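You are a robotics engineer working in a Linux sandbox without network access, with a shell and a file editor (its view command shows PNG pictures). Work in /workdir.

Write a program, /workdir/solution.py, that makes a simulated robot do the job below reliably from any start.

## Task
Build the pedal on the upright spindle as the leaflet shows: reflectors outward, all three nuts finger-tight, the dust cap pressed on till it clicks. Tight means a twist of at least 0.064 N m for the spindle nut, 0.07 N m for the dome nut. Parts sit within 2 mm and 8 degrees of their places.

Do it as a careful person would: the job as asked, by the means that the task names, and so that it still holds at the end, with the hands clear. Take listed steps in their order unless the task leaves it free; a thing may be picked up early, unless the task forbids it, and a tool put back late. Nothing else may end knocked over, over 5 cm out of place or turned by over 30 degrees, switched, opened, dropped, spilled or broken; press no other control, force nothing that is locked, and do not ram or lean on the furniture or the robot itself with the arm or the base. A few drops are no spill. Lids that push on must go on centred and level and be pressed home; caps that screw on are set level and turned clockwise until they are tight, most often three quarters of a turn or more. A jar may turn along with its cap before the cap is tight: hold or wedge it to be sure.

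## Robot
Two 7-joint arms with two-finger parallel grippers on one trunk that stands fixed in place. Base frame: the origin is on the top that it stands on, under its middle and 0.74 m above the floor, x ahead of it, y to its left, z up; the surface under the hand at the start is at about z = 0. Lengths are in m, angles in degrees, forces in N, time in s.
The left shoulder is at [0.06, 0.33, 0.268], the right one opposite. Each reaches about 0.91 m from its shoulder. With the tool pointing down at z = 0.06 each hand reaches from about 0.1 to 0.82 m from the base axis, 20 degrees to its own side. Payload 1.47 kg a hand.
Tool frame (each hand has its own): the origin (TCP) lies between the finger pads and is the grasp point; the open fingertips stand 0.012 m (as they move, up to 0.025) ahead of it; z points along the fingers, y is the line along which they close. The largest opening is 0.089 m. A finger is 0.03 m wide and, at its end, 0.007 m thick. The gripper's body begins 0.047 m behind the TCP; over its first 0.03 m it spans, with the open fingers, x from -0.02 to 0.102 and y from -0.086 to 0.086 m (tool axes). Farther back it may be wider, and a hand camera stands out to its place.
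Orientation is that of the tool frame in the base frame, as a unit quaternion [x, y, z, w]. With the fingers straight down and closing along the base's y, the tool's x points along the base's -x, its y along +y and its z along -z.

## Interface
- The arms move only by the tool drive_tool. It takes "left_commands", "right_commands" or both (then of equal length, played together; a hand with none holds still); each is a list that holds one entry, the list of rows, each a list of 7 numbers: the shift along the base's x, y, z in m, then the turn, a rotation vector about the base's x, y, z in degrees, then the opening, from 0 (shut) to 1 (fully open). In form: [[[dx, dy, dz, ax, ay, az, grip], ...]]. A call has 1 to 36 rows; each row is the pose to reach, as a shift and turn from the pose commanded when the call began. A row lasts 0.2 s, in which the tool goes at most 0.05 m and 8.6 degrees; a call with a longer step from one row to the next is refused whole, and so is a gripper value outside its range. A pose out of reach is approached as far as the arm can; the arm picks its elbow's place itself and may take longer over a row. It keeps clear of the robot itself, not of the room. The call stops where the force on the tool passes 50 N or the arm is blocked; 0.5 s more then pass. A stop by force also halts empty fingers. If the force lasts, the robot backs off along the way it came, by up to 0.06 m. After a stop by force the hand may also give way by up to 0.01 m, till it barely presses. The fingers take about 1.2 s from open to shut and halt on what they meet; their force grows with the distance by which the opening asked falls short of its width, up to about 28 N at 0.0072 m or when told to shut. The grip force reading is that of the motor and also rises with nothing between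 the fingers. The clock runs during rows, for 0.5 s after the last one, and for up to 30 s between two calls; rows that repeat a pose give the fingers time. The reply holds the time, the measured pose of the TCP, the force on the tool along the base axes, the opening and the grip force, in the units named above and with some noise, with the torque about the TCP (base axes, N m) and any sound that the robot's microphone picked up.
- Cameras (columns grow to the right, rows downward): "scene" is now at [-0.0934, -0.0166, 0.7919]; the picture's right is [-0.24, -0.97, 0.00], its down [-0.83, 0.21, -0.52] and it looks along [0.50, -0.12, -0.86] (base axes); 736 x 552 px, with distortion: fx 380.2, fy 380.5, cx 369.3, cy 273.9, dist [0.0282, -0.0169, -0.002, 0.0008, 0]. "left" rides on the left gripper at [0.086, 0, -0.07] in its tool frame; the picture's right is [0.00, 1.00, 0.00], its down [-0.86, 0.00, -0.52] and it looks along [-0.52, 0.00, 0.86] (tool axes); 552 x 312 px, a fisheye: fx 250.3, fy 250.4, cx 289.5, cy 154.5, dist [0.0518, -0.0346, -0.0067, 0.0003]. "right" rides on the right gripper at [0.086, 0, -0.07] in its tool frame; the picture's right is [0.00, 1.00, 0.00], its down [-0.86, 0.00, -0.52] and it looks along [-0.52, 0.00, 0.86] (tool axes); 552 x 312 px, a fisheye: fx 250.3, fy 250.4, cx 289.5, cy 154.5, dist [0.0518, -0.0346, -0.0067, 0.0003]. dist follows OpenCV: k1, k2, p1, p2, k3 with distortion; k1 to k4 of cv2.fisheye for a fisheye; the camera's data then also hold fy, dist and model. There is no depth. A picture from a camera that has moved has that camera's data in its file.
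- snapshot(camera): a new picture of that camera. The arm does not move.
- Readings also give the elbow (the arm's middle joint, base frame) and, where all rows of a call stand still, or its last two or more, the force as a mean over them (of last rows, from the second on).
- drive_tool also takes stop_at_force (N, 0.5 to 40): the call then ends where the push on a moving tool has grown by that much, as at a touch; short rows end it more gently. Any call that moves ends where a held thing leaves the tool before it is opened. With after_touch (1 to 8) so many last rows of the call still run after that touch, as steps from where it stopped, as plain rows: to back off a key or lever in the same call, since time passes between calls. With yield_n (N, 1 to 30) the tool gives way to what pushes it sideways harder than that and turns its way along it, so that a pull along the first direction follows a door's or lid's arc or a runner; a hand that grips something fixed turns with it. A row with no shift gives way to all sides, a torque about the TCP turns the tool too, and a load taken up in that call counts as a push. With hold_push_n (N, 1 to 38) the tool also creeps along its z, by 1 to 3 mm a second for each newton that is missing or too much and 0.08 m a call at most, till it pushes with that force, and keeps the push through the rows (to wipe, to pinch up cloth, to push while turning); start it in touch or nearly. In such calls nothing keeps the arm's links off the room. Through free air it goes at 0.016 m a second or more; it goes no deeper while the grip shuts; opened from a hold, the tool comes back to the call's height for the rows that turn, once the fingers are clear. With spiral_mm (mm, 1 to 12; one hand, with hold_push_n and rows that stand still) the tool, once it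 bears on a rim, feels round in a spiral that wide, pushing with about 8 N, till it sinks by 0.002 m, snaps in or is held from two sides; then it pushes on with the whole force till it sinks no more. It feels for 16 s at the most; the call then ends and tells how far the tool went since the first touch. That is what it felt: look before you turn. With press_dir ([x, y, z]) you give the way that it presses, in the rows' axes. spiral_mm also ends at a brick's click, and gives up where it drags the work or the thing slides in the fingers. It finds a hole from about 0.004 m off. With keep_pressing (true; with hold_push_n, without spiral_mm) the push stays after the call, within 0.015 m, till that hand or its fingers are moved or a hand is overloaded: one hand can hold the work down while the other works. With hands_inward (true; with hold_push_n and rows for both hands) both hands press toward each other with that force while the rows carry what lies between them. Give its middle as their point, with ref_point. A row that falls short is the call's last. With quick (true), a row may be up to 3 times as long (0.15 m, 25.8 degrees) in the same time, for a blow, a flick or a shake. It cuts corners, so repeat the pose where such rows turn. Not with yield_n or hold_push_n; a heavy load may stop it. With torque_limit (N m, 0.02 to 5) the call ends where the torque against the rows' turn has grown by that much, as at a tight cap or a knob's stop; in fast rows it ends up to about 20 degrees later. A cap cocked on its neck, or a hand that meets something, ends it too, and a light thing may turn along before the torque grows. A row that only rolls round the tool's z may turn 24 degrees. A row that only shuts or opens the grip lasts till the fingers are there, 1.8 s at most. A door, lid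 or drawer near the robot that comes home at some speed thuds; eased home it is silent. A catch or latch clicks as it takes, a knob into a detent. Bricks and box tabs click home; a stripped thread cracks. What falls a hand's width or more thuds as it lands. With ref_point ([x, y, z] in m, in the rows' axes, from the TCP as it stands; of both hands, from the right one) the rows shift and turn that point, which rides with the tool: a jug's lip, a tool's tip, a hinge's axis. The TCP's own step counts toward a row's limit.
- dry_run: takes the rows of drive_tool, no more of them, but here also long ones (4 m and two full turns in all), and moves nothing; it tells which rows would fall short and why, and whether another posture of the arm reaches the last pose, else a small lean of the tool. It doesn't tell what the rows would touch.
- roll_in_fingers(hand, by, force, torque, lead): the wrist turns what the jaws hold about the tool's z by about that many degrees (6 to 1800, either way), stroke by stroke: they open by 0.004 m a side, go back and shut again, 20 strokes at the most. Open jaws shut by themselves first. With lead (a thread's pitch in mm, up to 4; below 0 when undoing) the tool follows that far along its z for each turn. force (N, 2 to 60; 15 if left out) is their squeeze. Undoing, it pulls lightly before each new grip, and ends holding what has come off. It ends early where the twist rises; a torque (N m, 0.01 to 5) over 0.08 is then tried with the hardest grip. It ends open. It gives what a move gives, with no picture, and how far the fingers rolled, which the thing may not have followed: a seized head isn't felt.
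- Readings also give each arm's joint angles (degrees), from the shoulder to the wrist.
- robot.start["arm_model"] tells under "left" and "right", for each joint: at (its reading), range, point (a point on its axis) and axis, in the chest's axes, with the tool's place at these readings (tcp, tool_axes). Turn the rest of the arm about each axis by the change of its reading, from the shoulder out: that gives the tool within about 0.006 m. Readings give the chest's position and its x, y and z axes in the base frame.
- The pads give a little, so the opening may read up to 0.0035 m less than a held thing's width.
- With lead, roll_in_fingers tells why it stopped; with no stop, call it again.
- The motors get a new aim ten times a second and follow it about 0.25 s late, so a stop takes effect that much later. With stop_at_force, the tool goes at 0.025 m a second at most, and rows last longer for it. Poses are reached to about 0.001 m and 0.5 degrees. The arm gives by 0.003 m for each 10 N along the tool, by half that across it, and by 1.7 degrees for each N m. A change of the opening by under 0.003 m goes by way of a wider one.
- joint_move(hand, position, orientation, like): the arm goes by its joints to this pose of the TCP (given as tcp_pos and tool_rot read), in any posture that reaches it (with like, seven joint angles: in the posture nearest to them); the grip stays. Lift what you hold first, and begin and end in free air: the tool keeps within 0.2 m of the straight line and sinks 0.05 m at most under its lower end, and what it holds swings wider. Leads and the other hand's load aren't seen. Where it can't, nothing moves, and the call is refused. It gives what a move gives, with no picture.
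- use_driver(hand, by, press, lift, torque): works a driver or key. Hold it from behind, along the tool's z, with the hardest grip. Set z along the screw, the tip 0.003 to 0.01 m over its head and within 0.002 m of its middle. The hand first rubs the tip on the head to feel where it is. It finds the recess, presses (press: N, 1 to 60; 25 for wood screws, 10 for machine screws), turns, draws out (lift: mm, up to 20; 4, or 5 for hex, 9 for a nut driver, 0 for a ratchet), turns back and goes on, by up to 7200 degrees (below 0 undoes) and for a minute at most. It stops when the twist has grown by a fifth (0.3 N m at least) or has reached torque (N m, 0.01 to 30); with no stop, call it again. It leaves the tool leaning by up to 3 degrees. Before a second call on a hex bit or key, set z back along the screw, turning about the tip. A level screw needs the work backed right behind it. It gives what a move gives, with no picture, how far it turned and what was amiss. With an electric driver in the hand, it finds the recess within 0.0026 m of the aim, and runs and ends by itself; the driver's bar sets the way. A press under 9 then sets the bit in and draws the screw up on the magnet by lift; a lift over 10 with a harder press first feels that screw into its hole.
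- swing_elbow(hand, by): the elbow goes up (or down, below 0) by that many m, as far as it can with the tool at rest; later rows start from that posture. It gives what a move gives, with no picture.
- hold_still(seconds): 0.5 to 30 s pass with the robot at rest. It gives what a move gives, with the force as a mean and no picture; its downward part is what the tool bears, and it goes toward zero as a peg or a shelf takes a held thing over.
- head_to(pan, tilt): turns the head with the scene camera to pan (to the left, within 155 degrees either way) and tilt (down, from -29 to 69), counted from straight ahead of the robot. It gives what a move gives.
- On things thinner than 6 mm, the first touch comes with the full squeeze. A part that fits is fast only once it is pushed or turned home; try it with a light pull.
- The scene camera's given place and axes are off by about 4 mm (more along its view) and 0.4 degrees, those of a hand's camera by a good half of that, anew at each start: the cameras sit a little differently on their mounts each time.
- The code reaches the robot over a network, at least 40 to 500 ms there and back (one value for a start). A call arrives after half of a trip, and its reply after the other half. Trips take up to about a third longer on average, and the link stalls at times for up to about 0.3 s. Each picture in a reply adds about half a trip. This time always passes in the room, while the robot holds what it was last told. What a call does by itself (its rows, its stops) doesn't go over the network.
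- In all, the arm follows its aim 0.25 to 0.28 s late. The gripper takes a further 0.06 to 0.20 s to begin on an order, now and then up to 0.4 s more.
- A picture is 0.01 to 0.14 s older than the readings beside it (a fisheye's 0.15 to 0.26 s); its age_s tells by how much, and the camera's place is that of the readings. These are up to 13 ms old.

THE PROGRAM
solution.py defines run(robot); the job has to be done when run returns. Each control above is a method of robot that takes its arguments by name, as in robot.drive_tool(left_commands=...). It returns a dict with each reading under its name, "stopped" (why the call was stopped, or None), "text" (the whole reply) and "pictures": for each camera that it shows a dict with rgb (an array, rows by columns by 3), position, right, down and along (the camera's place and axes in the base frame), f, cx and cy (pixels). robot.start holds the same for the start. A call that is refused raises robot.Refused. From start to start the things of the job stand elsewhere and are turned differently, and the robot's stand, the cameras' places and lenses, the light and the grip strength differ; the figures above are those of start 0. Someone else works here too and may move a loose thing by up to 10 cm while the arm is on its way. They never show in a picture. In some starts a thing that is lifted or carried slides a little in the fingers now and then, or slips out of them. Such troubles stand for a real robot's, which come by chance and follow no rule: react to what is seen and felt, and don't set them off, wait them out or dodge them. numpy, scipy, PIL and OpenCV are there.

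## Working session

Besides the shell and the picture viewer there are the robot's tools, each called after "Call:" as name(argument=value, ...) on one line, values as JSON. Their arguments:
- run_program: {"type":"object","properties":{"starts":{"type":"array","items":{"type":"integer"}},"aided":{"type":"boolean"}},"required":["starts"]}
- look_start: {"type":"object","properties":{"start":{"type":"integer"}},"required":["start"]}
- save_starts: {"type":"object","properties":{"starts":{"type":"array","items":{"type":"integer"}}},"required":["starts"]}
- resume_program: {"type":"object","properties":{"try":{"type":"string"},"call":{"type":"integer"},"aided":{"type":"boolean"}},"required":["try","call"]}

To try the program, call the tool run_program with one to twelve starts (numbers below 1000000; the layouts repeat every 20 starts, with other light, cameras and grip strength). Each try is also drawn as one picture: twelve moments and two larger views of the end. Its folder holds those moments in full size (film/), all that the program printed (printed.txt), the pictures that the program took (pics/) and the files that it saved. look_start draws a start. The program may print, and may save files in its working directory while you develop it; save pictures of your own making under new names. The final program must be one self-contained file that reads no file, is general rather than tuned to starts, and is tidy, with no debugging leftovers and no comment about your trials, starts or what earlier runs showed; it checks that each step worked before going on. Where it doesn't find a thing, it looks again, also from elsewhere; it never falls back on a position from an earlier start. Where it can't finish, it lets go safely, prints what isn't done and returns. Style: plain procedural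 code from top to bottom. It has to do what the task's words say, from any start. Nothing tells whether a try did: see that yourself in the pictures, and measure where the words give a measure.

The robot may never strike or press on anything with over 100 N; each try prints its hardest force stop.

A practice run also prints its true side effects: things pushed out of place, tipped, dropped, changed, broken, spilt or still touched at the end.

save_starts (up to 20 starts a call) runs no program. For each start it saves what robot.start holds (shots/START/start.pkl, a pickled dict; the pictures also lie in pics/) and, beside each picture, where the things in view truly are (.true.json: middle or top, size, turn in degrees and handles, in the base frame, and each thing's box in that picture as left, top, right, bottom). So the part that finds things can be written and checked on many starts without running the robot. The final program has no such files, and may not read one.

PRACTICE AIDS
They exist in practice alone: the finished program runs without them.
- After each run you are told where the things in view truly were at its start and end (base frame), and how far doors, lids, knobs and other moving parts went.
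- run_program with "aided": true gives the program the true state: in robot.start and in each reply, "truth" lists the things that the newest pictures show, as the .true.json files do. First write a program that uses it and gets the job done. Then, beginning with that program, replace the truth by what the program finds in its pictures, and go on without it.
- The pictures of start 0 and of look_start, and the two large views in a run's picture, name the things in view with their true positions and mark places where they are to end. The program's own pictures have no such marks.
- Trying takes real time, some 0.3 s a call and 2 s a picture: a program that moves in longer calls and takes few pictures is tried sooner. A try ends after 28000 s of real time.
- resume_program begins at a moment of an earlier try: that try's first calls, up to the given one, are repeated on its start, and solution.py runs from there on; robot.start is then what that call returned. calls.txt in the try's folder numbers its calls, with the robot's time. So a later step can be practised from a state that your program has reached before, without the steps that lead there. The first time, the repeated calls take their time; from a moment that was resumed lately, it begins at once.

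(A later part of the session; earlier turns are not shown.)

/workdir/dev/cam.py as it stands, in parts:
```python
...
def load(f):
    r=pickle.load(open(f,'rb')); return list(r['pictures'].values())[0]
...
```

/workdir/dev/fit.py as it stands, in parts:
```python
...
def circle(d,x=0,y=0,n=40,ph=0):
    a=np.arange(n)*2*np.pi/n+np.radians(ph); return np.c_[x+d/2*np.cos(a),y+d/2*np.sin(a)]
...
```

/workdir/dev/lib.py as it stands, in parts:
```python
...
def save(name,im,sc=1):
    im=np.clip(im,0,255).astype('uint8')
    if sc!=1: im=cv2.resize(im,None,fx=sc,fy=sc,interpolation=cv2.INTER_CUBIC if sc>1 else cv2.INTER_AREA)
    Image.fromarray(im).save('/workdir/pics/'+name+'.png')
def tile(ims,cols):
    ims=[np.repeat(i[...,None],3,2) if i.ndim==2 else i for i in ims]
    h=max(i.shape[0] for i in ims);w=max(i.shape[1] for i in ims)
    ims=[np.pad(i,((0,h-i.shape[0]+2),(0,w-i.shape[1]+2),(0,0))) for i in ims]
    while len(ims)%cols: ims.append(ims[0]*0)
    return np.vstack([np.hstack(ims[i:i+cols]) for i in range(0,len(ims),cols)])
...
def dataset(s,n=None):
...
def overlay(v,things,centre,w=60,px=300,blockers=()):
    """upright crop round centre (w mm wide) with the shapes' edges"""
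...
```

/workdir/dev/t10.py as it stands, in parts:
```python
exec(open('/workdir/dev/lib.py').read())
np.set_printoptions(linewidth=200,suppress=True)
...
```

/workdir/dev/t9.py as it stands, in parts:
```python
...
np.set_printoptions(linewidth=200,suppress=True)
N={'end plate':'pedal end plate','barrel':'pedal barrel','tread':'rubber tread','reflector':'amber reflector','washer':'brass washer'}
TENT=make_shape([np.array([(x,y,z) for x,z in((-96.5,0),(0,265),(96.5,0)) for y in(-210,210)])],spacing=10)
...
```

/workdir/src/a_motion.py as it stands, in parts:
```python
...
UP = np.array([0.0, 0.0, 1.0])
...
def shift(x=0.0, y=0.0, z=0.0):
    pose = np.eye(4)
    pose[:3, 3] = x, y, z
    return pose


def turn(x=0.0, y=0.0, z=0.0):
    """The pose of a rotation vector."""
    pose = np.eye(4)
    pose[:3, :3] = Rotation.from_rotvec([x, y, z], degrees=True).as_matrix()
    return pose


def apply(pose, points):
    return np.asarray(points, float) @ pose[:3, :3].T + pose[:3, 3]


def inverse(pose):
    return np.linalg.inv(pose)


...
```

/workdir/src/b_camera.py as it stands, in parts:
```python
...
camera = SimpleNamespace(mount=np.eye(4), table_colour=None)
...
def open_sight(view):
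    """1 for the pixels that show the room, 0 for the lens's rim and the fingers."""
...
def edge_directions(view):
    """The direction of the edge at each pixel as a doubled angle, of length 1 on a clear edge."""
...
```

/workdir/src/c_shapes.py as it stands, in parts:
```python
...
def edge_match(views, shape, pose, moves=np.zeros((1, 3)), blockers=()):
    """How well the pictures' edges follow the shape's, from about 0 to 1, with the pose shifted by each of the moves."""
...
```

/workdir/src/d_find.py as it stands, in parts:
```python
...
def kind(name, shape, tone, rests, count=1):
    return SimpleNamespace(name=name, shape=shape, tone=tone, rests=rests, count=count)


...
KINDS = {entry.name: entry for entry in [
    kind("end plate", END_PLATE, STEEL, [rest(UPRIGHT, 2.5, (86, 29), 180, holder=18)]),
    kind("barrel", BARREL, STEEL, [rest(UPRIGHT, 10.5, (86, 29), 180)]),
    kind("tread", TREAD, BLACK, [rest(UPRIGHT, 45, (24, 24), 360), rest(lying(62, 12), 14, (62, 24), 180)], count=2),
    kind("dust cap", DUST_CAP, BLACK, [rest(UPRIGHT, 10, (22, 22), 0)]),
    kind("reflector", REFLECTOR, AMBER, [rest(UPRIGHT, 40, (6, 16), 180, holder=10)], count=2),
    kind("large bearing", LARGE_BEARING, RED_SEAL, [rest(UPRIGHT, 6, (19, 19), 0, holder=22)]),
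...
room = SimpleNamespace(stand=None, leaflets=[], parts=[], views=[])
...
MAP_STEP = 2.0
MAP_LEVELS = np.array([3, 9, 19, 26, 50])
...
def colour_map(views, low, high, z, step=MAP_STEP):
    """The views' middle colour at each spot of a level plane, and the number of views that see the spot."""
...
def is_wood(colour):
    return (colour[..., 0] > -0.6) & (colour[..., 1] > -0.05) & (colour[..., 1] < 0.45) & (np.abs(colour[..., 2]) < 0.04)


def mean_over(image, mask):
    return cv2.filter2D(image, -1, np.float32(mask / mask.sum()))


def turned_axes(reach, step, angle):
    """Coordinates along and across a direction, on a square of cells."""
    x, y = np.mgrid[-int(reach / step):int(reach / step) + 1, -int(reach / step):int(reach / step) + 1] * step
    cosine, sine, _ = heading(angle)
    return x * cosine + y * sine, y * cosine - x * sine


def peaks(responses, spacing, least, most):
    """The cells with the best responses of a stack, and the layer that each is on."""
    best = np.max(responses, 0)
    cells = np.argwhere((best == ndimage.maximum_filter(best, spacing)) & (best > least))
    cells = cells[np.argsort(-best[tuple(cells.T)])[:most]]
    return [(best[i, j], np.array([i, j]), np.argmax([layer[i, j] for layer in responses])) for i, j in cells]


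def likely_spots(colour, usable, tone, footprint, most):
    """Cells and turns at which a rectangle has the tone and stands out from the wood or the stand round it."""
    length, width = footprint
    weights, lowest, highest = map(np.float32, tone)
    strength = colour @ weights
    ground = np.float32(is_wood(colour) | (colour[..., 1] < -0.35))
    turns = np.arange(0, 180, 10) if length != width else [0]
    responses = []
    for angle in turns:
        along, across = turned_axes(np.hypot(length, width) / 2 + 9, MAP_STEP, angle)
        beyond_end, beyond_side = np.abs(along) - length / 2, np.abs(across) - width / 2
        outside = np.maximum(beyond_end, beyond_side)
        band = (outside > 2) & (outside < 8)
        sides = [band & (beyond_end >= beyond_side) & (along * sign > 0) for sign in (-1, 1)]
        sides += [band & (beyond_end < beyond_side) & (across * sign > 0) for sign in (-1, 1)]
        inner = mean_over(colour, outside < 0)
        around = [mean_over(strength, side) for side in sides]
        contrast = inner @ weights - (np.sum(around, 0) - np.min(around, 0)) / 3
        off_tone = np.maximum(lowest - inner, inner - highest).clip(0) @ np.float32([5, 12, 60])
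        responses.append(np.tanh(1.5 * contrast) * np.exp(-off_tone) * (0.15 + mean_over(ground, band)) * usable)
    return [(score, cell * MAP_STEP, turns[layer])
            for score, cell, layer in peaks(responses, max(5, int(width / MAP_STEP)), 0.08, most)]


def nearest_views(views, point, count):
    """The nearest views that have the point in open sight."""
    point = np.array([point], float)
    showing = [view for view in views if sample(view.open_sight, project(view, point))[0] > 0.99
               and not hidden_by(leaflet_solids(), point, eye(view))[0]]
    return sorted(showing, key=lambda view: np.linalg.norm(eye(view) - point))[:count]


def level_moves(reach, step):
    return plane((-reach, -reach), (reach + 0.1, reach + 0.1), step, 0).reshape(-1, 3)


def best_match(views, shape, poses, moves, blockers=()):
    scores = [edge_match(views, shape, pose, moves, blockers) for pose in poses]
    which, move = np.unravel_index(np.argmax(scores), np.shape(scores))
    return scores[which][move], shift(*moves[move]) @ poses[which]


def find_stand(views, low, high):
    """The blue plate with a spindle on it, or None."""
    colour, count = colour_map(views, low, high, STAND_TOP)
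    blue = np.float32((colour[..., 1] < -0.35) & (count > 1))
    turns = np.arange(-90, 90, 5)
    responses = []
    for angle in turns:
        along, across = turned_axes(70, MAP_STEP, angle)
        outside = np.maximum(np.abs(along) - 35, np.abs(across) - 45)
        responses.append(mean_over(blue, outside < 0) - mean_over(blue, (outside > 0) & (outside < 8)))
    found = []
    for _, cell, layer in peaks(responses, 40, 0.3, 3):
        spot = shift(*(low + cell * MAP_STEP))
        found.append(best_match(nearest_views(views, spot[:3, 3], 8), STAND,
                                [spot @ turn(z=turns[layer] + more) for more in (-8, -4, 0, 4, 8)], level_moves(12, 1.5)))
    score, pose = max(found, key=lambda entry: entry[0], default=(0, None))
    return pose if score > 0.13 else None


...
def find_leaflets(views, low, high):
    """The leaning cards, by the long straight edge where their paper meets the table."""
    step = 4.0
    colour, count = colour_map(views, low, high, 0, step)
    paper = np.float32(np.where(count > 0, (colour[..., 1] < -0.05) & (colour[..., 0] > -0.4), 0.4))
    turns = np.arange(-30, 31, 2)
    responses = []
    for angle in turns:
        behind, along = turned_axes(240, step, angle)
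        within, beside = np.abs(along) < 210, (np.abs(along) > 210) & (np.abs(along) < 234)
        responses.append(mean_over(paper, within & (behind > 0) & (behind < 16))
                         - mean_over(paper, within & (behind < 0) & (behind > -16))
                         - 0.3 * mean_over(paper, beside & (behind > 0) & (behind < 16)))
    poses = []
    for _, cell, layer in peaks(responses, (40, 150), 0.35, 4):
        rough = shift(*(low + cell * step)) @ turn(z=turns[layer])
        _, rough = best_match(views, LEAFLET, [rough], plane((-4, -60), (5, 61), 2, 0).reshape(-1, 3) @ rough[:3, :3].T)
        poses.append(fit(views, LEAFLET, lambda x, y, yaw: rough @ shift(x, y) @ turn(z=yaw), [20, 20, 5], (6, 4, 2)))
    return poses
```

```bash
cd /workdir; python3 - <<'E'
import re
s=open('src/d_find.py').read()
old=s[s.index('def peaks('):s.index('def likely_spots')]
new='''def peaks(responses, spacing, least, most):
    """The best responses of a stack that lie apart: the value, cell and layer of each."""
    best, found = np.max(responses, 0), []
    while len(found) < most and best.max() > least:
        cell = np.array(np.unravel_index(best.argmax(), best.shape))
        found.append((best.max(), cell, np.argmax([layer[tuple(cell)] for layer in responses])))
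        best[tuple(map(slice, (cell - spacing).clip(0), cell + spacing + 1))] = 0
    return found


'''
s=s.replace(old,new)
s=s.replace("peaks(responses, max(5, int(width / MAP_STEP)), 0.08, most)","peaks(responses, max(4, int(0.7 * width / MAP_STEP)), 0.08, most)")
s=s.replace("peaks(responses, 40, 0.3, 3)","peaks(responses, 25, 0.3, 3)")
s=s.replace("peaks(responses, (40, 150), 0.35, 4)","peaks(responses, np.array([40, 75]), 0.35, 5)")
s=s.replace("(6, 4, 2)))\n    return poses\n","(6, 4, 2)))\n    return [pose for pose in poses if edge_match(views, LEAFLET, pose)[0] > 0.4]\n")
s+='''

def refit(views, shape, pose, blockers=(), reaches=(2.5, 1.5, 1.2), rise=0.01):
    """The pose slid and turned on its ground to fit the pictures best."""
    middle = shift(*apply(pose, shape.corners.mean(0)))
    return fit(views, shape, lambda x, y, z, yaw: shift(x, y, z) @ middle @ turn(z=yaw) @ inverse(middle) @ pose,
               [5, 5, rise, 15], reaches, blockers)


def examine(views, sort, way, spot, turns, grounds, reach=5):
    """The part of that sort, resting that way, that fits best near the spot."""
    views = nearest_views(views, [*spot, grounds[0] + way.height], 7)
    moves = np.vstack([level_moves(reach, 1.25) + UP * ground for ground in grounds])
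    _, pose = best_match(views, sort.shape, [shift(*spot) @ turn(z=yaw) @ way.pose for yaw in turns], moves)
    pose = refit(views, sort.shape, pose)
    ground = pose @ inverse(way.pose)
    if way.period == 360:
        flips = [ground @ turn(z=yaw) @ way.pose for yaw in (0, 90, 180, 270)]
        pose = refit(views, sort.shape, best_match(views, sort.shape, flips, level_moves(1.2, 0.6))[1], reaches=(1.5, 1.2))
    return SimpleNamespace(kind=sort, rest=way, pose=pose, edges=edge_match(views, sort.shape, pose)[0])


def middle_of(part):
    return apply(part.pose, (part.kind.shape.corners.min(0) + part.kind.shape.corners.max(0)) / 2)


def candidates(views, sort, low, high, maps, most):
    """What may be parts of that sort within an area; maps keeps the area's colour maps for the next sort."""
    found = []
    for way in sort.rests:
        levels = {}
        for ground in (0, STAND_TOP, BOARD_TOP) + ((way.holder,) if way.holder else ()):
            levels.setdefault(MAP_LEVELS[np.abs(MAP_LEVELS - ground - way.height).argmin()], []).append(ground)
        spots = []
        for level, grounds in levels.items():
            if level not in maps:
                maps[level] = colour_map(views, low, high, level)
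            colour, count = maps[level]
            spots += [(*spot, grounds) for spot in likely_spots(colour, count > 1, sort.tone, way.footprint, most)]
        for tone, spot, angle, grounds in sorted(spots, key=lambda entry: -entry[0])[:most]:
            oblong = way.footprint[0] != way.footprint[1]
            turns = angle + np.array([-8, 0, 8]) if oblong else np.arange(0, np.clip(way.period, 1, 90), 15)
            found.append(examine(views, sort, way, low + spot, turns, grounds))
            found[-1].tone = tone
    return found
'''
open('src/d_find.py','w').write(s)
E
cd dev; cat > t11.py <<'E'
exec(open('/workdir/dev/lib.py').read())
np.set_printoptions(linewidth=200,suppress=True)
N={'end plate':'pedal end plate','barrel':'pedal barrel','tread':'rubber tread','reflector':'amber reflector','washer':'brass washer'}
low,high=np.array([-30,-700]),np.array([600,220])
for s in range(int(sys.argv[1]),20,2):
    V,T=dataset(s); camera.mount,P,L=pickle.load(open(f'/workdir/data/cal{s}.pkl','rb')); t0=time.time()
    for v in V: v.open_sight=open_sight(v); v.grain=edge_directions(v)
    room.leaflets=[]; room.leaflets=L=find_leaflets(V,np.array([100,-1100]),np.array([800,700]))
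    pickle.dump((camera.mount,P,L),open(f'/workdir/data/cal{s}.pkl','wb'))
    maps={}; out=[]
    for k in KINDS.values():
        for c in candidates(V,k,low,high,maps,10):
            m=middle_of(c)
            d=min([np.linalg.norm(m-np.array(t['centre'])*1000) for t in T if t['name']==N.get(k.name,k.name)])
            near=min(T,key=lambda t:np.linalg.norm(m[:2]-np.array(t['centre'][:2])*1000))
            out.append((k.name,k.rests.index(c.rest) if len(k.rests)==1 else int(c.rest is k.rests[1]),c.pose,m,c.tone,c.edges,d,near['name'],np.linalg.norm(m[:2]-np.array(near['centre'][:2])*1000)))
    pickle.dump((out,T),open(f'/workdir/data/cand{s}.pkl','wb'))
    print(s,len(L),sum(t['name']=='leaflet' for t in T),round(time.time()-t0),flush=True)
E
export OMP_NUM_THREADS=1 OPENBLAS_NUM_THREADS=1; (python3 t11.py 0 > /tmp/o0 2>&1 & python3 t11.py 1 > /tmp/o1 2>&1; wait); cat /tmp/o0 /tmp/o1
```

```text
Still running in the background as job /tmp/bash_jobs.1000/f288025e77af (pid 3295).
```

```bash
cat /tmp/o0 /tmp/o1; cd /workdir/dev; cat > t12.py <<'E'
import pickle,numpy as np,os
N={'end plate':'pedal end plate','barrel':'pedal barrel','tread':'rubber tread','reflector':'amber reflector','washer':'brass washer'}
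K=['end plate','barrel','tread','dust cap','reflector','large bearing','small bearing','washer','spindle nut','dome nut']
for k in K:
    print('==',k); line=[]
    for s in range(20):
        if not os.path.exists(f'/workdir/data/cand{s}.pkl'): continue
        out,T=pickle.load(open(f'/workdir/data/cand{s}.pkl','rb'))
        C=sorted([o for o in out if o[0]==k],key=lambda o:-o[5]*o[4]**.5)
        tr=[]
        for t in T:
            if t['name']==N.get(k,k):
                c=[o for o in C if np.linalg.norm(o[3][:2]-np.array(t['centre'][:2])*1000)<12]
                tr.append('%.2f/%.2f%s'%(c[0][5],c[0][4],' d%.0f'%c[0][6] if c[0][6]>3.5 else '') if c else 'MISS')
        f=[o for o in C if all(np.linalg.norm(o[3][:2]-np.array(t['centre'][:2])*1000)>=12 for t in T if t['name']==N.get(k,k))]
        line.append('%d %s | %s'%(s,' '.join(tr),'%.2f/%.2f %s'%(f[0][5],f[0][4],f[0][7][-8:] if f[0][8]<25 else '-') if f else ''))
    for i in range(0,len(line),3): print(''.join(x.ljust(58) for x in line[i:i+3]))
E
python3 t12.py
```

```text
0 3 2 89
2 3 2 90
4 3 2 82
6 3 2 83
8 3 2 87
10 2 2 123
1 3 2 90
3 3 2 88
5 3 2 89
7 3 2 89
9 4 1 87
11 3 2 128
== end plate
0 0.85/1.15 | 0.52/1.14 l barrel                          1 0.82/1.15 | 0.22/1.02 -                                 2 0.82/1.15 | 0.27/1.14 nd plate                          
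3 0.85/1.14 | 0.26/1.13 nd plate                          4 0.80/1.15 | 0.34/0.94 l barrel                          5 0.87/1.15 | 0.30/0.93 l barrel                          
6 0.87/1.15 | 0.27/1.14 nd plate                          7 0.84/1.15 | 0.22/1.02 -                                 8 0.85/1.15 | 0.49/0.93 l barrel                          
9 0.83/1.14 | 0.20/1.01 -                                 10 0.85/1.15 | 0.24/1.09 nd plate                         11 0.82/1.14 | 0.20/1.04 -                                
== barrel
0 0.59/1.14 | 0.26/1.15 nd plate                          1 MISS | 0.23/1.15 nd plate                               2 MISS | 0.24/1.15 nd plate                               
3 MISS | 0.28/1.14 nd plate                               4 0.58/0.91 | 0.20/1.15 nd plate                          5 MISS | 0.27/1.15 nd plate                               
6 MISS | 0.26/1.15 nd plate                               7 MISS | 0.23/1.15 nd plate                               8 0.58/0.93 | 0.25/1.15 nd plate                          
9 MISS | 0.30/1.14 nd plate                               10 MISS | 0.26/1.15 nd plate                              11 MISS | 0.21/1.14 nd plate                              
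== tread
0 0.57/0.72 0.53/1.01 | 0.27/0.30 -                       1 0.63/0.74 0.57/0.87 | 0.30/0.72 -                       2 0.56/0.98 0.65/0.80 | 0.49/0.43 -                       
3 0.60/0.96 0.60/0.95 | 0.20/0.84 er tread                4 0.52/0.91 0.54/0.99 | 0.20/0.88 er tread                5 0.53/0.80 0.65/0.72 | 0.20/0.88 er tread                
6 0.59/0.84 0.44/0.79 d6 | 0.19/0.93 er tread             7 MISS 0.60/0.91 | 0.19/0.74 -                            8 0.57/1.02 0.28/0.74 d13 | 0.22/0.72 -                   
9 0.55/0.88 0.59/1.05 | 0.17/0.95 er tread                10 0.58/0.95 0.54/0.99 | 0.25/0.99 er tread               11 0.52/0.88 d6 0.62/0.95 | 0.30/0.47 -                   
== dust cap
0 0.80/0.88 | 0.30/0.97 er tread                          1 0.73/0.75 | 0.39/0.89 er tread                          2 0.78/0.88 | 0.33/0.95 er tread                          
3 0.74/0.87 | 0.37/0.90 er tread                          4 0.79/0.89 | 0.31/0.85 er tread                          5 0.72/0.87 | 0.34/0.91 er tread                          
6 0.83/0.88 | 0.32/0.78 er tread                          7 0.84/0.85 | 0.33/0.80 er tread                          8 0.78/0.87 | 0.30/1.04 er tread                          
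9 0.78/0.80 | 0.37/1.08  end cap                          10 0.81/0.83 | 0.34/0.95 er tread                         11 0.80/0.82 | 0.29/0.96 er tread                         
== reflector
0 0.39/0.95 0.47/0.86 | 0.20/0.36 eflector                1 0.42/0.94 0.23/0.57 d7 | 0.14/0.11 eflector             2 0.38/0.88 0.41/0.86 | 0.13/0.24 eflector                
3 0.45/0.96 0.17/0.50 d6 | 0.18/0.29 eflector             4 0.37/0.94 0.40/0.73 | 0.15/0.17 eflector                5 0.43/0.99 0.43/0.87 | 0.31/0.21 eflector                
6 0.42/0.97 0.47/0.88 | 0.24/0.44 eflector                7 0.42/1.00 0.46/0.75 | 0.22/0.46 eflector                8 0.44/0.88 0.44/0.64 | 0.21/0.56 eflector                
9 0.38/1.00 0.21/0.39 d11 | 0.26/0.26 eflector            10 0.42/1.03 0.41/0.78 | 0.26/0.23 eflector               11 0.43/0.96 0.36/0.75 | 0.15/0.30 eflector               
== large bearing
0 0.32/0.97 | 0.33/0.86  bearing                          1 0.39/0.98 | 0.33/0.83  bearing                          2 0.40/0.93 | 0.33/0.90  bearing                          
3 0.39/0.99 | 0.32/0.84  bearing                          4 0.38/0.93 | 0.34/0.86  bearing                          5 0.36/0.94 | 0.34/0.81  bearing                          
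6 0.36/0.99 | 0.33/0.87  bearing                          7 0.41/0.98 | 0.33/0.89  bearing                          8 0.33/0.98 | 0.34/0.86  bearing                          
9 0.37/1.00 | 0.32/0.88  bearing                          10 0.38/0.96 | 0.24/0.90  bearing                         11 0.35/0.97 | 0.31/0.83  bearing                         
== small bearing
0 0.47/0.93 | 0.25/0.70  bearing                          1 0.49/0.89 | 0.30/0.74  bearing                          2 0.49/0.95 | 0.34/0.68  bearing                          
3 0.49/0.91 | 0.31/0.73  bearing                          4 0.52/0.90 | 0.27/0.65  bearing                          5 0.51/0.87 | 0.25/0.67  bearing                          
6 0.47/0.94 | 0.27/0.73  bearing                          7 0.47/0.95 | 0.32/0.73  bearing                          8 0.48/0.93 | 0.26/0.73  bearing                          
9 0.40/0.93 | 0.31/0.74  bearing                          10 0.30/0.97 | 0.37/0.74  bearing                         11 0.49/0.90 | 0.25/0.69  bearing                         
== washer
0 0.50/0.71 | 0.12/0.12 s washer                          1 0.52/0.69 | 0.15/0.30 eflector                          2 0.49/0.68 | 0.09/0.12 s washer                          
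3 0.58/0.76 | 0.13/0.36 eflector                          4 0.53/0.66 | 0.07/0.09 s washer                          5 0.51/0.73 | 0.14/0.16 s washer                          
6 0.52/0.75 | 0.10/0.26 s washer                          7 0.53/0.75 | 0.16/0.08 eflector                          8 0.53/0.71 | 0.13/0.14 eflector                          
9 0.55/0.77 | 0.11/0.26 eflector                          10 0.54/0.71 | 0.08/0.22 s washer                         11 0.57/0.76 | 0.16/0.12 eflector                         
== spindle nut
0 0.54/0.81 | 0.18/0.78 dust cap                          1 0.52/0.79 | 0.18/0.61 dust cap                          2 0.51/0.77 | 0.25/0.64  bearing                          
3 0.53/0.83 | 0.19/0.74 dust cap                          4 0.51/0.76 | 0.21/0.67 dust cap                          5 0.54/0.83 | 0.21/0.80 dust cap                          
6 0.56/0.82 | 0.25/0.72 dust cap                          7 0.57/0.86 | 0.17/0.89 dust cap                          8 0.55/0.84 | 0.18/0.66 dust cap                          
9 0.51/0.84 | 0.26/0.90  end cap                          10 0.55/0.82 | 0.20/0.64 dust cap                         11 0.55/0.86 | 0.16/0.77 dust cap                         
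== dome nut
0 MISS MISS | 0.11/0.97 ed board                          1 MISS MISS | 0.13/0.94 -                                 2 MISS MISS | 0.13/0.98 -                                 
3 MISS 0.27/1.04 | 0.15/1.00 -                            4 MISS MISS | 0.11/0.94 -                                 5 MISS MISS | 0.19/0.92 -                                 
6 MISS MISS | 0.18/0.95 -                                 7 MISS MISS | 0.18/0.91 -                                 8 MISS MISS | 0.12/0.99 -                                 
9 0.42/1.12 0.40/1.06 | 0.19/0.65 -                       10 MISS MISS | 0.11/0.89 -                                11 MISS MISS | 0.14/0.99 -                                
```

```bash
sleep 200; cd /workdir/dev; cat /tmp/o0 /tmp/o1 | tail -12 | tr '\n' ';'; cat > t13.py <<'E'
exec(open('/workdir/dev/lib.py').read())
low,high=np.array([-30,-700]),np.array([600,220])
ims=[]
for s in (1,5):
    V,T=dataset(s); camera.mount,P,room.leaflets=pickle.load(open(f'/workdir/data/cal{s}.pkl','rb'))
    for v in V: v.open_sight=open_sight(v)
    m,c=colour_map(V,low,high,9)
    im=np.stack([128+m[...,0]*100+m[...,1]*200,128+m[...,0]*100+m[...,2]*600,128+m[...,0]*100-m[...,1]*200],-1).clip(0,255)*(c>1)[...,None]
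    im=cv2.resize(im,None,fx=2,fy=2).astype('uint8')
    out,T=pickle.load(open(f'/workdir/data/cand{s}.pkl','rb'))
    for o in out:
        if o[0] in('barrel','dome nut'): cv2.circle(im,tuple((o[3][:2]-low).astype(int)[::-1].tolist()),20 if o[0]=='barrel' else 8,(255,0,0),1)
    for t in T:
        if t['name'] in('pedal barrel','dome nut'): cv2.circle(im,tuple((np.array(t['centre'][:2])*1000-low).astype(int)[::-1].tolist()),24 if t['name']!='dome nut' else 11,(0,255,0),1)
    ims.append(im[::-1,::-1])
save('m',tile(ims,1))
E
python3 t13.py
```

```text
8 3 2 87;10 2 2 123;12 3 2 108;14 3 2 87;1 3 2 90;3 3 2 88;5 3 2 89;7 3 2 89;9 4 1 87;11 3 2 128;13 3 2 105;15 3 2 86;
```

View /workdir/pics/m.png

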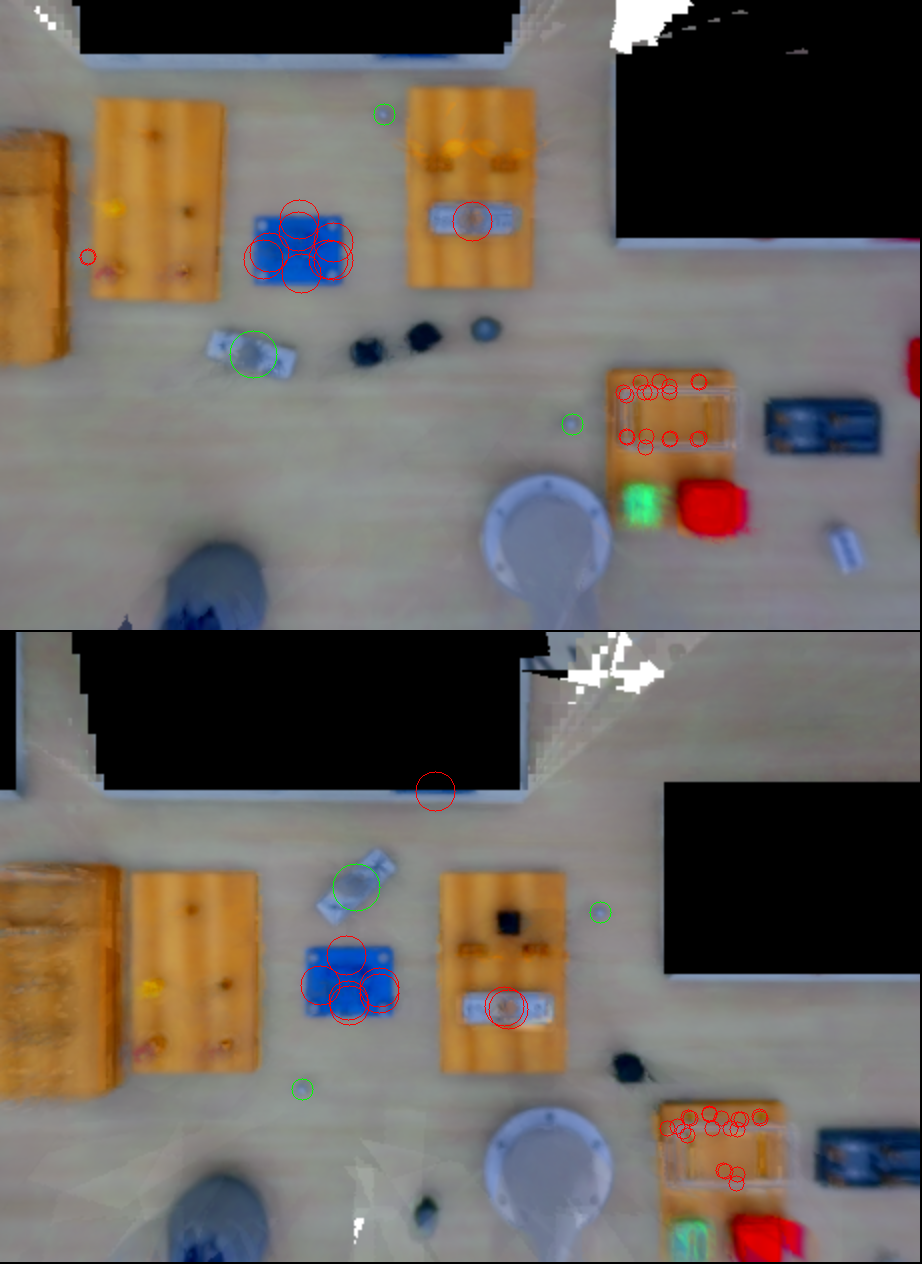

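```bash
cd /workdir/dev; pkill -f t11.py; cat > t14.py <<'E'
exec(open('/workdir/dev/lib.py').read())
ims=[]
for s in (0,10):
    V,T=dataset(s); camera.mount,P,room.leaflets=pickle.load(open(f'/workdir/data/cal{s}.pkl','rb'))
    for v in V: v.open_sight=open_sight(v)
    out,T=pickle.load(open(f'/workdir/data/cand{s}.pkl','rb'))
    for k in ('large bearing','small bearing','washer','spindle nut','reflector'):
        o=max([o for o in out if o[0]==k and o[6]<8],key=lambda o:o[5])
        print(k,np.round(o[3],1),round(o[6],1))
        v=nearest_views(V,o[3],2)
        w=40 if k!='reflector' else 80
        for x in v: ims+= [overlay(x,[],o[3],w,230),overlay(x,[(KINDS[k].shape,o[2])],o[3],w,230)]
save('m',tile(ims[:20]+ims[20:28],4))
E
python3 t14.py
```

```text
large bearing [287.1  59.1  25. ] 1.1
small bearing [287.   -8.7  24.5] 1.2
washer [346.8  59.4  22.9] 0.9
spindle nut [347.1  -9.1  25.3] 1.1
reflector [ 348.1 -223.2   40.5] 1.2
large bearing [95.3 57.6 25. ] 0.5
small bearing [107.4  -8.8  24.5] 0.9
washer [153.9  69.3  22.9] 0.3
spindle nut [166.3   2.   25.3] 0.8
reflector [ 273.7 -310.4   40.5] 0.7
```

View /workdir/pics/m.png

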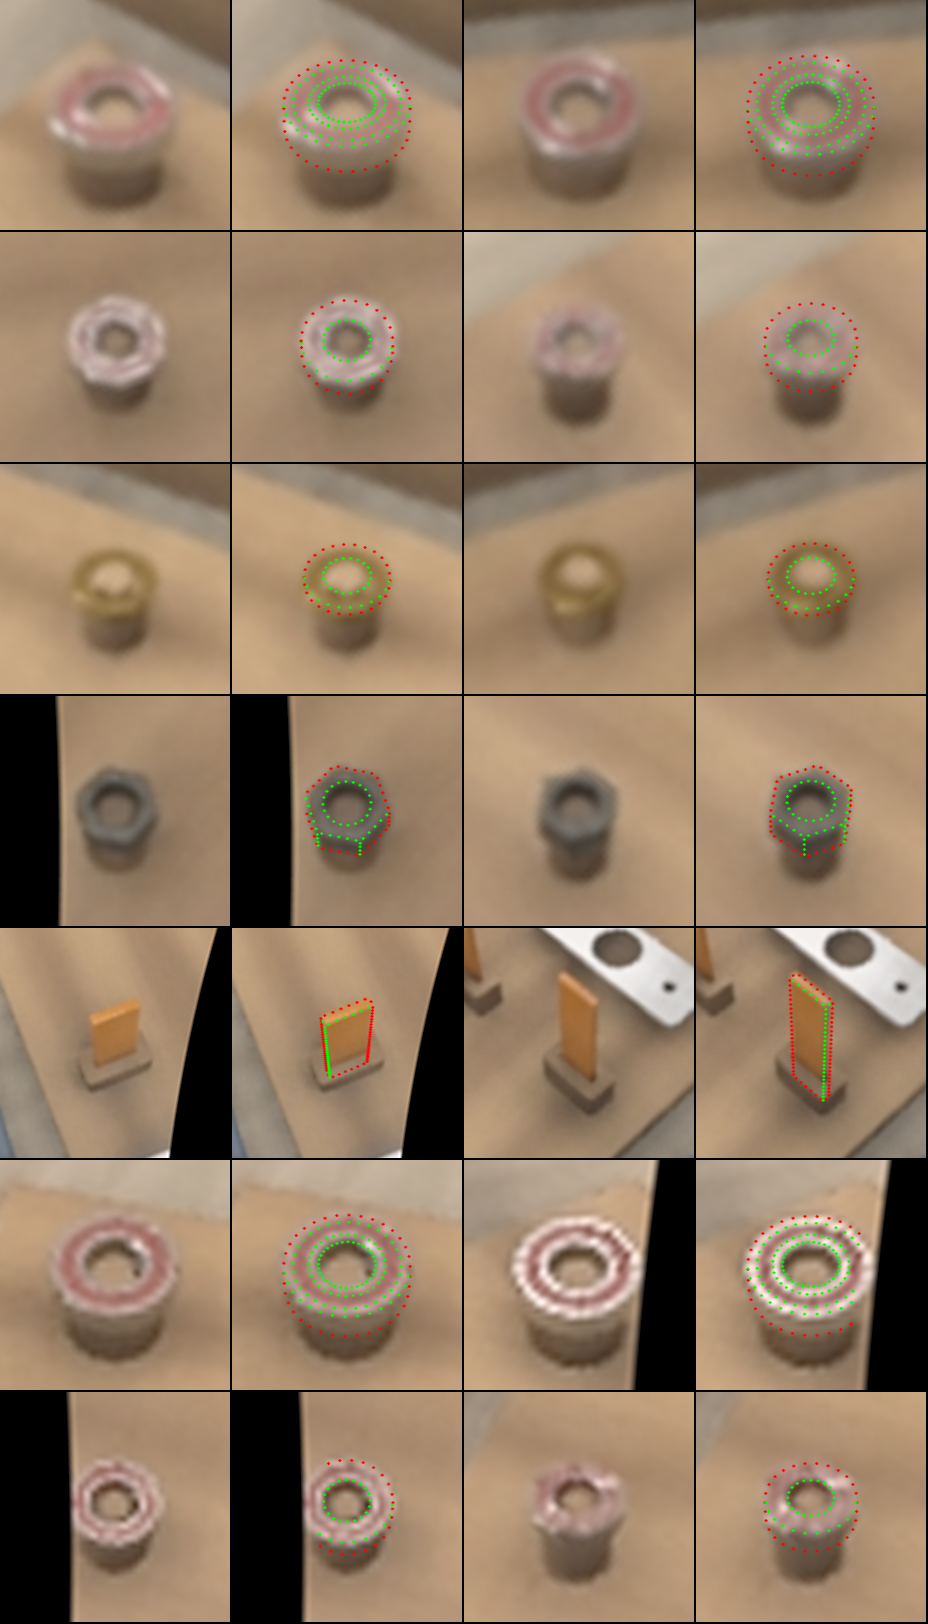

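```bash
cd /workdir; python3 - <<'E'
s=open('src/d_find.py').read()
old=s[s.index('def likely_spots'):s.index('def nearest_views')]
new='''def likely_spots(colour, usable, tone, footprint, most):
    """Places and turns at which a rectangle has the tone and stands out on all sides from the wood or the stand."""
    length, width = footprint
    weights, lowest, highest = map(np.float32, tone)
    colour = np.where(is_blue(colour)[..., None], np.float32(0), colour)
    strength = np.maximum(colour @ weights, 0.3 * colour @ weights)
    in_tone = np.exp(-np.maximum(lowest - colour, colour - highest).clip(0) @ np.float32([5, 12, 60]))
    ground = np.float32(is_wood(colour))
    turns = np.arange(0, 180, 10) if length != width else [0]
    responses = []
    for angle in turns:
        along, across = turned_axes(np.hypot(length, width) / 2 + 9, MAP_STEP, angle)
        beyond_end, beyond_side = np.abs(along) - length / 2, np.abs(across) - width / 2
        outside = np.maximum(beyond_end, beyond_side)
        band = (outside > 2) & (outside < 8)
        sides = [band & (beyond_end >= beyond_side) & (along * sign > 0) for sign in (-1, 1)]
        sides += [band & (beyond_end < beyond_side) & (across * sign > 0) for sign in (-1, 1)]
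        around = [mean_over(strength, side) for side in sides]
        contrast = mean_over(strength, outside < 0) - (np.max(around, 0) + np.mean(around, 0)) / 2
        responses.append(np.tanh(2 * contrast) * mean_over(in_tone, outside < 0) * (0.15 + mean_over(ground, band)) * usable)
    return [(score, cell * MAP_STEP, turns[layer])
            for score, cell, layer in peaks(responses, max(4, int(0.7 * width / MAP_STEP)), 0.08, most)]


'''
s=s.replace(old,new)
s=s.replace('''def mean_over(''','''def is_blue(colour):
    return colour[..., 1] < -0.35


def mean_over(''')
s=s.replace("np.float32((colour[..., 1] < -0.35) & (count > 1))","np.float32(is_blue(colour) & (count > 1))")
s=s.replace("""            oblong = way.footprint[0] != way.footprint[1]
            turns = angle + np.array([-8, 0, 8]) if oblong else np.arange(0, np.clip(way.period, 1, 90), 15)
""","""            turns = np.arange(0, 90 if way.period == 360 else max(way.period, 1), 15)
            if way.footprint[0] > 50:
                turns = angle + np.array([-8, 0, 8])
""")
open('src/d_find.py','w').write(s)
E
cd dev; cat > t13.py <<'E'
exec(open('/workdir/dev/lib.py').read())
low,high=np.array([-30,-700]),np.array([600,220])
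N={'end plate':'pedal end plate','barrel':'pedal barrel','tread':'rubber tread','reflector':'amber reflector','washer':'brass washer'}
for s in range(int(sys.argv[1]),20,2):
    V,T=dataset(s); camera.mount,P,room.leaflets=pickle.load(open(f'/workdir/data/cal{s}.pkl','rb'))
    for v in V: v.open_sight=open_sight(v)
    f=f'/workdir/data/maps{s}.pkl'
    if not os.path.exists(f):
        room.leaflets=[]; room.leaflets=find_leaflets(V,np.array([100,-1100]),np.array([800,700])) if s>15 else pickle.load(open(f'/workdir/data/cal{s}.pkl','rb'))[2]
        pickle.dump((camera.mount,P,room.leaflets),open(f'/workdir/data/cal{s}.pkl','wb'))
        pickle.dump({z:colour_map(V,low,high,z) for z in MAP_LEVELS},open(f,'wb'))
    maps=pickle.load(open(f,'rb')); line=''
    for k in KINDS.values():
        line+=' '+k.name[:3]+':'
        for t in T:
            if t['name']!=N.get(k.name,k.name): continue
            way=k.rests[int(t['tilt']>45)]; levels=set()
            for ground in (0, STAND_TOP, BOARD_TOP) + ((way.holder,) if way.holder else ()): levels.add(MAP_LEVELS[np.abs(MAP_LEVELS - ground - way.height).argmin()])
            C=sorted([c for z in levels for c in likely_spots(maps[z][0],maps[z][1]>1,k.tone,way.footprint,30)],key=lambda c:-c[0])
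            i=[i for i,c in enumerate(C) if np.linalg.norm(c[1]+low-np.array(t['centre'][:2])*1000)<7]
            line+='%d(%.1f)'%(i[0],C[i[0]][0]) if i else '-X-'
    print(s,line,flush=True)
E
export OMP_NUM_THREADS=1 OPENBLAS_NUM_THREADS=1; (python3 t13.py 0 > /tmp/o0 2>&1 & python3 t13.py 1 > /tmp/o1 2>&1; wait); cat /tmp/o0 /tmp/o1 | sort -n
```

```text
0  end:0(1.1) bar:2(1.1) tre:1(0.8)0(1.1) dus:2(1.0) ref:0(1.0)1(0.9) lar:0(1.0) sma:0(1.0) was:0(0.8) spi:0(0.9) dom:1(1.0)0(1.0)
1  end:0(1.1) bar:2(0.9) tre:1(0.8)0(0.9) dus:2(0.9) ref:0(1.0)1(0.6) lar:0(1.0) sma:0(1.0) was:0(0.8) spi:0(0.9) dom:0(1.0)1(1.0)
2  end:0(1.1) bar:2(1.0) tre:0(1.0)1(0.9) dus:2(1.0) ref:0(1.0)1(0.9) lar:0(1.0) sma:0(1.0) was:0(0.8) spi:0(0.9) dom:0(1.0)12(0.7)
3  end:0(1.1) bar:2(0.9) tre:0(1.0)1(1.0) dus:2(0.9) ref:0(1.0)1(0.6) lar:0(1.0) sma:0(1.0) was:0(0.9) spi:0(0.9) dom:0(0.9)2(0.9)
4  end:0(1.1) bar:2(1.0) tre:1(1.0)0(1.0) dus:1(1.0) ref:0(1.0)1(0.8) lar:0(1.0) sma:0(1.0) was:0(0.8) spi:0(0.9) dom:16(0.7)0(0.9)
5  end:0(1.1) bar:2(0.9) tre:0(0.9)1(0.8) dus:2(0.9) ref:0(1.1)1(0.9) lar:0(1.0) sma:0(1.0) was:0(0.8) spi:0(0.9) dom:1(0.9)0(1.0)
6  end:0(1.1) bar:2(0.9) tre:0(0.9)0(0.9) dus:1(1.0) ref:0(1.0)1(0.9) lar:0(1.0) sma:0(1.0) was:0(0.9) spi:0(0.9) dom:1(0.9)0(1.0)
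7  end:0(1.1) bar:2(1.0) tre:3(0.8)0(1.0) dus:0(0.9) ref:0(1.1)1(0.8) lar:0(1.0) sma:0(1.0) was:0(0.9) spi:0(0.9) dom:0(1.0)1(0.9)
8  end:0(1.1) bar:2(1.0) tre:0(1.1)4(0.7) dus:2(1.0) ref:0(0.9)1(0.7) lar:0(1.0) sma:0(1.0) was:0(0.8) spi:0(0.9) dom:1(1.0)0(1.0)
9  end:0(1.1) bar:5(0.7) tre:1(0.9)0(1.1) dus:4(0.9) ref:0(1.1)1(0.6) lar:0(1.1) sma:0(1.0) was:0(0.9) spi:1(1.0) dom:4(0.8)5(0.8)
10  end:0(1.0) bar:2(0.9) tre:0(1.0)1(1.0) dus:3(0.9) ref:0(1.1)1(0.8) lar:0(1.0) sma:0(1.1) was:0(0.8) spi:0(0.9) dom:1(0.9)0(1.0)
11  end:1(1.0) bar:2(0.9) tre:0(1.0)0(1.0) dus:2(0.9) ref:0(1.0)1(0.8) lar:0(1.0) sma:0(1.0) was:0(0.9) spi:0(0.9) dom:2(0.9)3(0.9)
12  end:0(1.1) bar:2(1.0) tre:0(1.0)1(0.9) dus:0(1.0) ref:0(1.0)1(0.7) lar:0(1.0) sma:0(1.0) was:0(0.8) spi:0(0.9) dom:0(1.0)1(0.9)
13  end:0(1.1) bar:3(0.8) tre:1(0.9)0(0.9) dus:3(0.8) ref:0(1.1)1(0.9) lar:0(1.0) sma:0(1.0) was:0(0.8) spi:0(1.0) dom:1(0.9)0(1.0)
14  end:0(1.1) bar:2(0.9) tre:0(0.9)1(0.9) dus:0(0.9) ref:0(1.0)1(0.8) lar:0(1.0) sma:0(1.0) was:0(0.7) spi:1(0.8) dom:0(1.0)1(0.9)
15  end:0(1.1) bar:2(1.0) tre:0(1.1)1(0.7) dus:1(0.9) ref:1(0.9)0(1.0) lar:0(1.0) sma:0(1.0) was:0(0.9) spi:1(0.9) dom:-X-0(0.9)
16  end:0(1.1) bar:7(0.6) tre:0(1.1)1(0.8) dus:2(0.9) ref:0(1.0)1(0.8) lar:1(1.0) sma:0(1.0) was:0(0.8) spi:0(0.8) dom:0(1.0)1(0.9)
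17  end:0(1.1) bar:2(1.0) tre:1(0.8)0(0.9) dus:0(1.0) ref:0(1.0)1(0.7) lar:0(1.0) sma:0(1.0) was:0(0.9) spi:0(0.9) dom:2(0.9)0(0.9)
18  end:0(1.1) bar:2(0.9) tre:3(0.4)0(1.0) dus:1(0.9) ref:0(1.1)1(0.9) lar:0(1.0) sma:0(1.0) was:0(0.8) spi:0(0.9) dom:0(0.9)1(0.9)
19  end:0(1.1) bar:2(1.0) tre:1(1.0)0(1.0) dus:0(1.0) ref:0(1.1)1(0.7) lar:0(1.0) sma:0(1.1) was:0(0.9) spi:0(1.0) dom:0(1.0)2(0.9)
```

```bash
cd /workdir; grep -h -m3 -A3 "fall short" runs/*/printed.txt | cut -c1-700 | head -12; python3 - <<'E'
import pickle
d=pickle.load(open('/workdir/shots/0/start.pkl','rb'))
print([ (j['at'],j['range']) for j in d['arm_model']['right']['joints']] if 'joints' in d['arm_model']['right'] else d['arm_model']['right'])
print([k for k in d])
E
grep -h "roll_in" runs/*/printed.txt | cut -c1-420 | awk '!s[substr($0,length($0)-60)]++' | head -12
```

```text
right hand would fall short: row 1 (row 1: the arm would meet the robot's body; short by 0.189 m and 0.0 degrees; no clear posture reaches the last pose from here; it does with the tool turned by [11.0, 11.0, 0.0] degrees about the base axes) dict_keys(['stopped', 'text', 'right hand would fall short', 'pictures'])
right hand would fall short: row 1 (row 1: joint 2, 4 at its end (1 is at the shoulder); short by 0.12 m and 0.0 degrees; another posture of the arm reaches the last pose)
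{'at': [74.62, -51.9, -37.22, 120.53, -29.22, 102.97, -137.78], 'range': [[-175.0, 175.0], [-116.0, 118.0], [-175.0, 175.0], [-3.0, 181.0], [-175.0, 175.0], [-95.0, 178.0], [-175.0, 175.0]], 'point': [[0.06, -0.33, 0.0], [0.06, -0.33, 0.0], [-0.0011, -0.5523, 0.1808], [0.0363, -0.5358, 0.2137], [0.2973, -0.3497, 0.3571], [0.2973, -0.3497, 0.3571], [0.3536, -0.2984, 0.2603]], 'axis': [[0.0, 0.0, 1.0], [-0.9642, 0.2651, 0.0], [-0.2086, -0.7587, 0.6171], [-0.6689, 0.571, 0.4759], [0.7206, 0.6554, 0.2263], [-0.673, 0.7397, 0.0004], [0.0012, 0.0017, -1.0]], 'slides': [False, False, False, False, False, False, False], 'tcp': [0.3538, -0.2981, 0.1105], 'tool_axes': [[-1.0, -0.0013, -0.0012], [-0.0013, 1.0, 0.0017], [0.0012, 0.0017, -1.0]]}
['stopped', 'text', 'time_s', 'left_tcp_pos', 'left_tool_rot', 'left_ft_force', 'left_wrist_torque', 'left_opening', 'left_gripper_force', 'left_joint angles', 'left_elbow', 'right_tcp_pos', 'right_tool_rot', 'right_ft_force', 'right_wrist_torque', 'right_opening', 'right_gripper_force', 'right_joint angles', 'right_elbow', 'chest position', 'chest axes', 'head pan, tilt', 'pictures', 'arm_model']
roll_in_fingers t 191.6 [ 348.3 -129.8  154.7] F [-0.21, 0.06, 0.14] T [0.02, -0.01, -0.01] o 0.0212 0.1  {'fingers rolled': 720.0, 'strokes': 5}
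roll_in_fingers t 142.0 [ 348.8 -129.2  155.3] F [-0.07, 0.65, 2.29] T [-0.02, 0.02, 0.0] o 0.0002 23.4 the grip shut on nothing {'fingers rolled': 300.0, 'strokes': 2}
roll_in_fingers t 155.4 [ 349.4 -129.9  158.5] F [0.0, 0.08, 0.12] T [0.0, 0.01, 0.04] o 0.0001 22.1 the jaws are shut, and hold nothing {'fingers rolled': 0.0, 'strokes': 0}
roll_in_fingers t 274.9 [ 348.1 -130.4  155. ] F [-0.03, -0.13, 0.03] T [0.01, 0.0, -0.03] o 0.0213 0.0  {'fingers rolled': 900.0, 'strokes': 6}
roll_in_fingers t 353.6 [ 347.5 -130.   152.6] F [-0.09, -0.26, 0.01] T [0.01, 0.02, -0.02] o 0.0206 0.1  {'fingers rolled': 900.0, 'strokes': 8}
roll_in_fingers t 387.8 [ 347.9 -130.2  150.1] F [0.12, 0.02, 0.09] T [-0.02, 0.02, -0.03] o 0.0212 0.1 the twist at the wrist rose to the torque asked for {'fingers rolled': 344.0, 'strokes': 5}
roll_in_fingers t 184.0 [ 347.9 -130.2  149.5] F [-0.04, 0.11, 0.17] T [0.01, 0.02, -0.02] o 0.0213 0.0  {'fingers rolled': 1200.0, 'strokes': 7}
roll_in_fingers t 243.1 [ 348.6 -129.8  146.6] F [0.01, 0.09, -0.13] T [0.0, 0.01, -0.04] o 0.0209 0.1  {'fingers rolled': 760.0, 'strokes': 7}
roll_in_fingers t 545.8 [ 357.9 -102.3  142.5] F [0.18, 2.11, 0.25] T [0.05, -0.01, 0.05] o 0.0179 0.0 the twist at the wrist rose to the torque asked for {'fingers rolled': 83.0, 'strokes': 2}
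```

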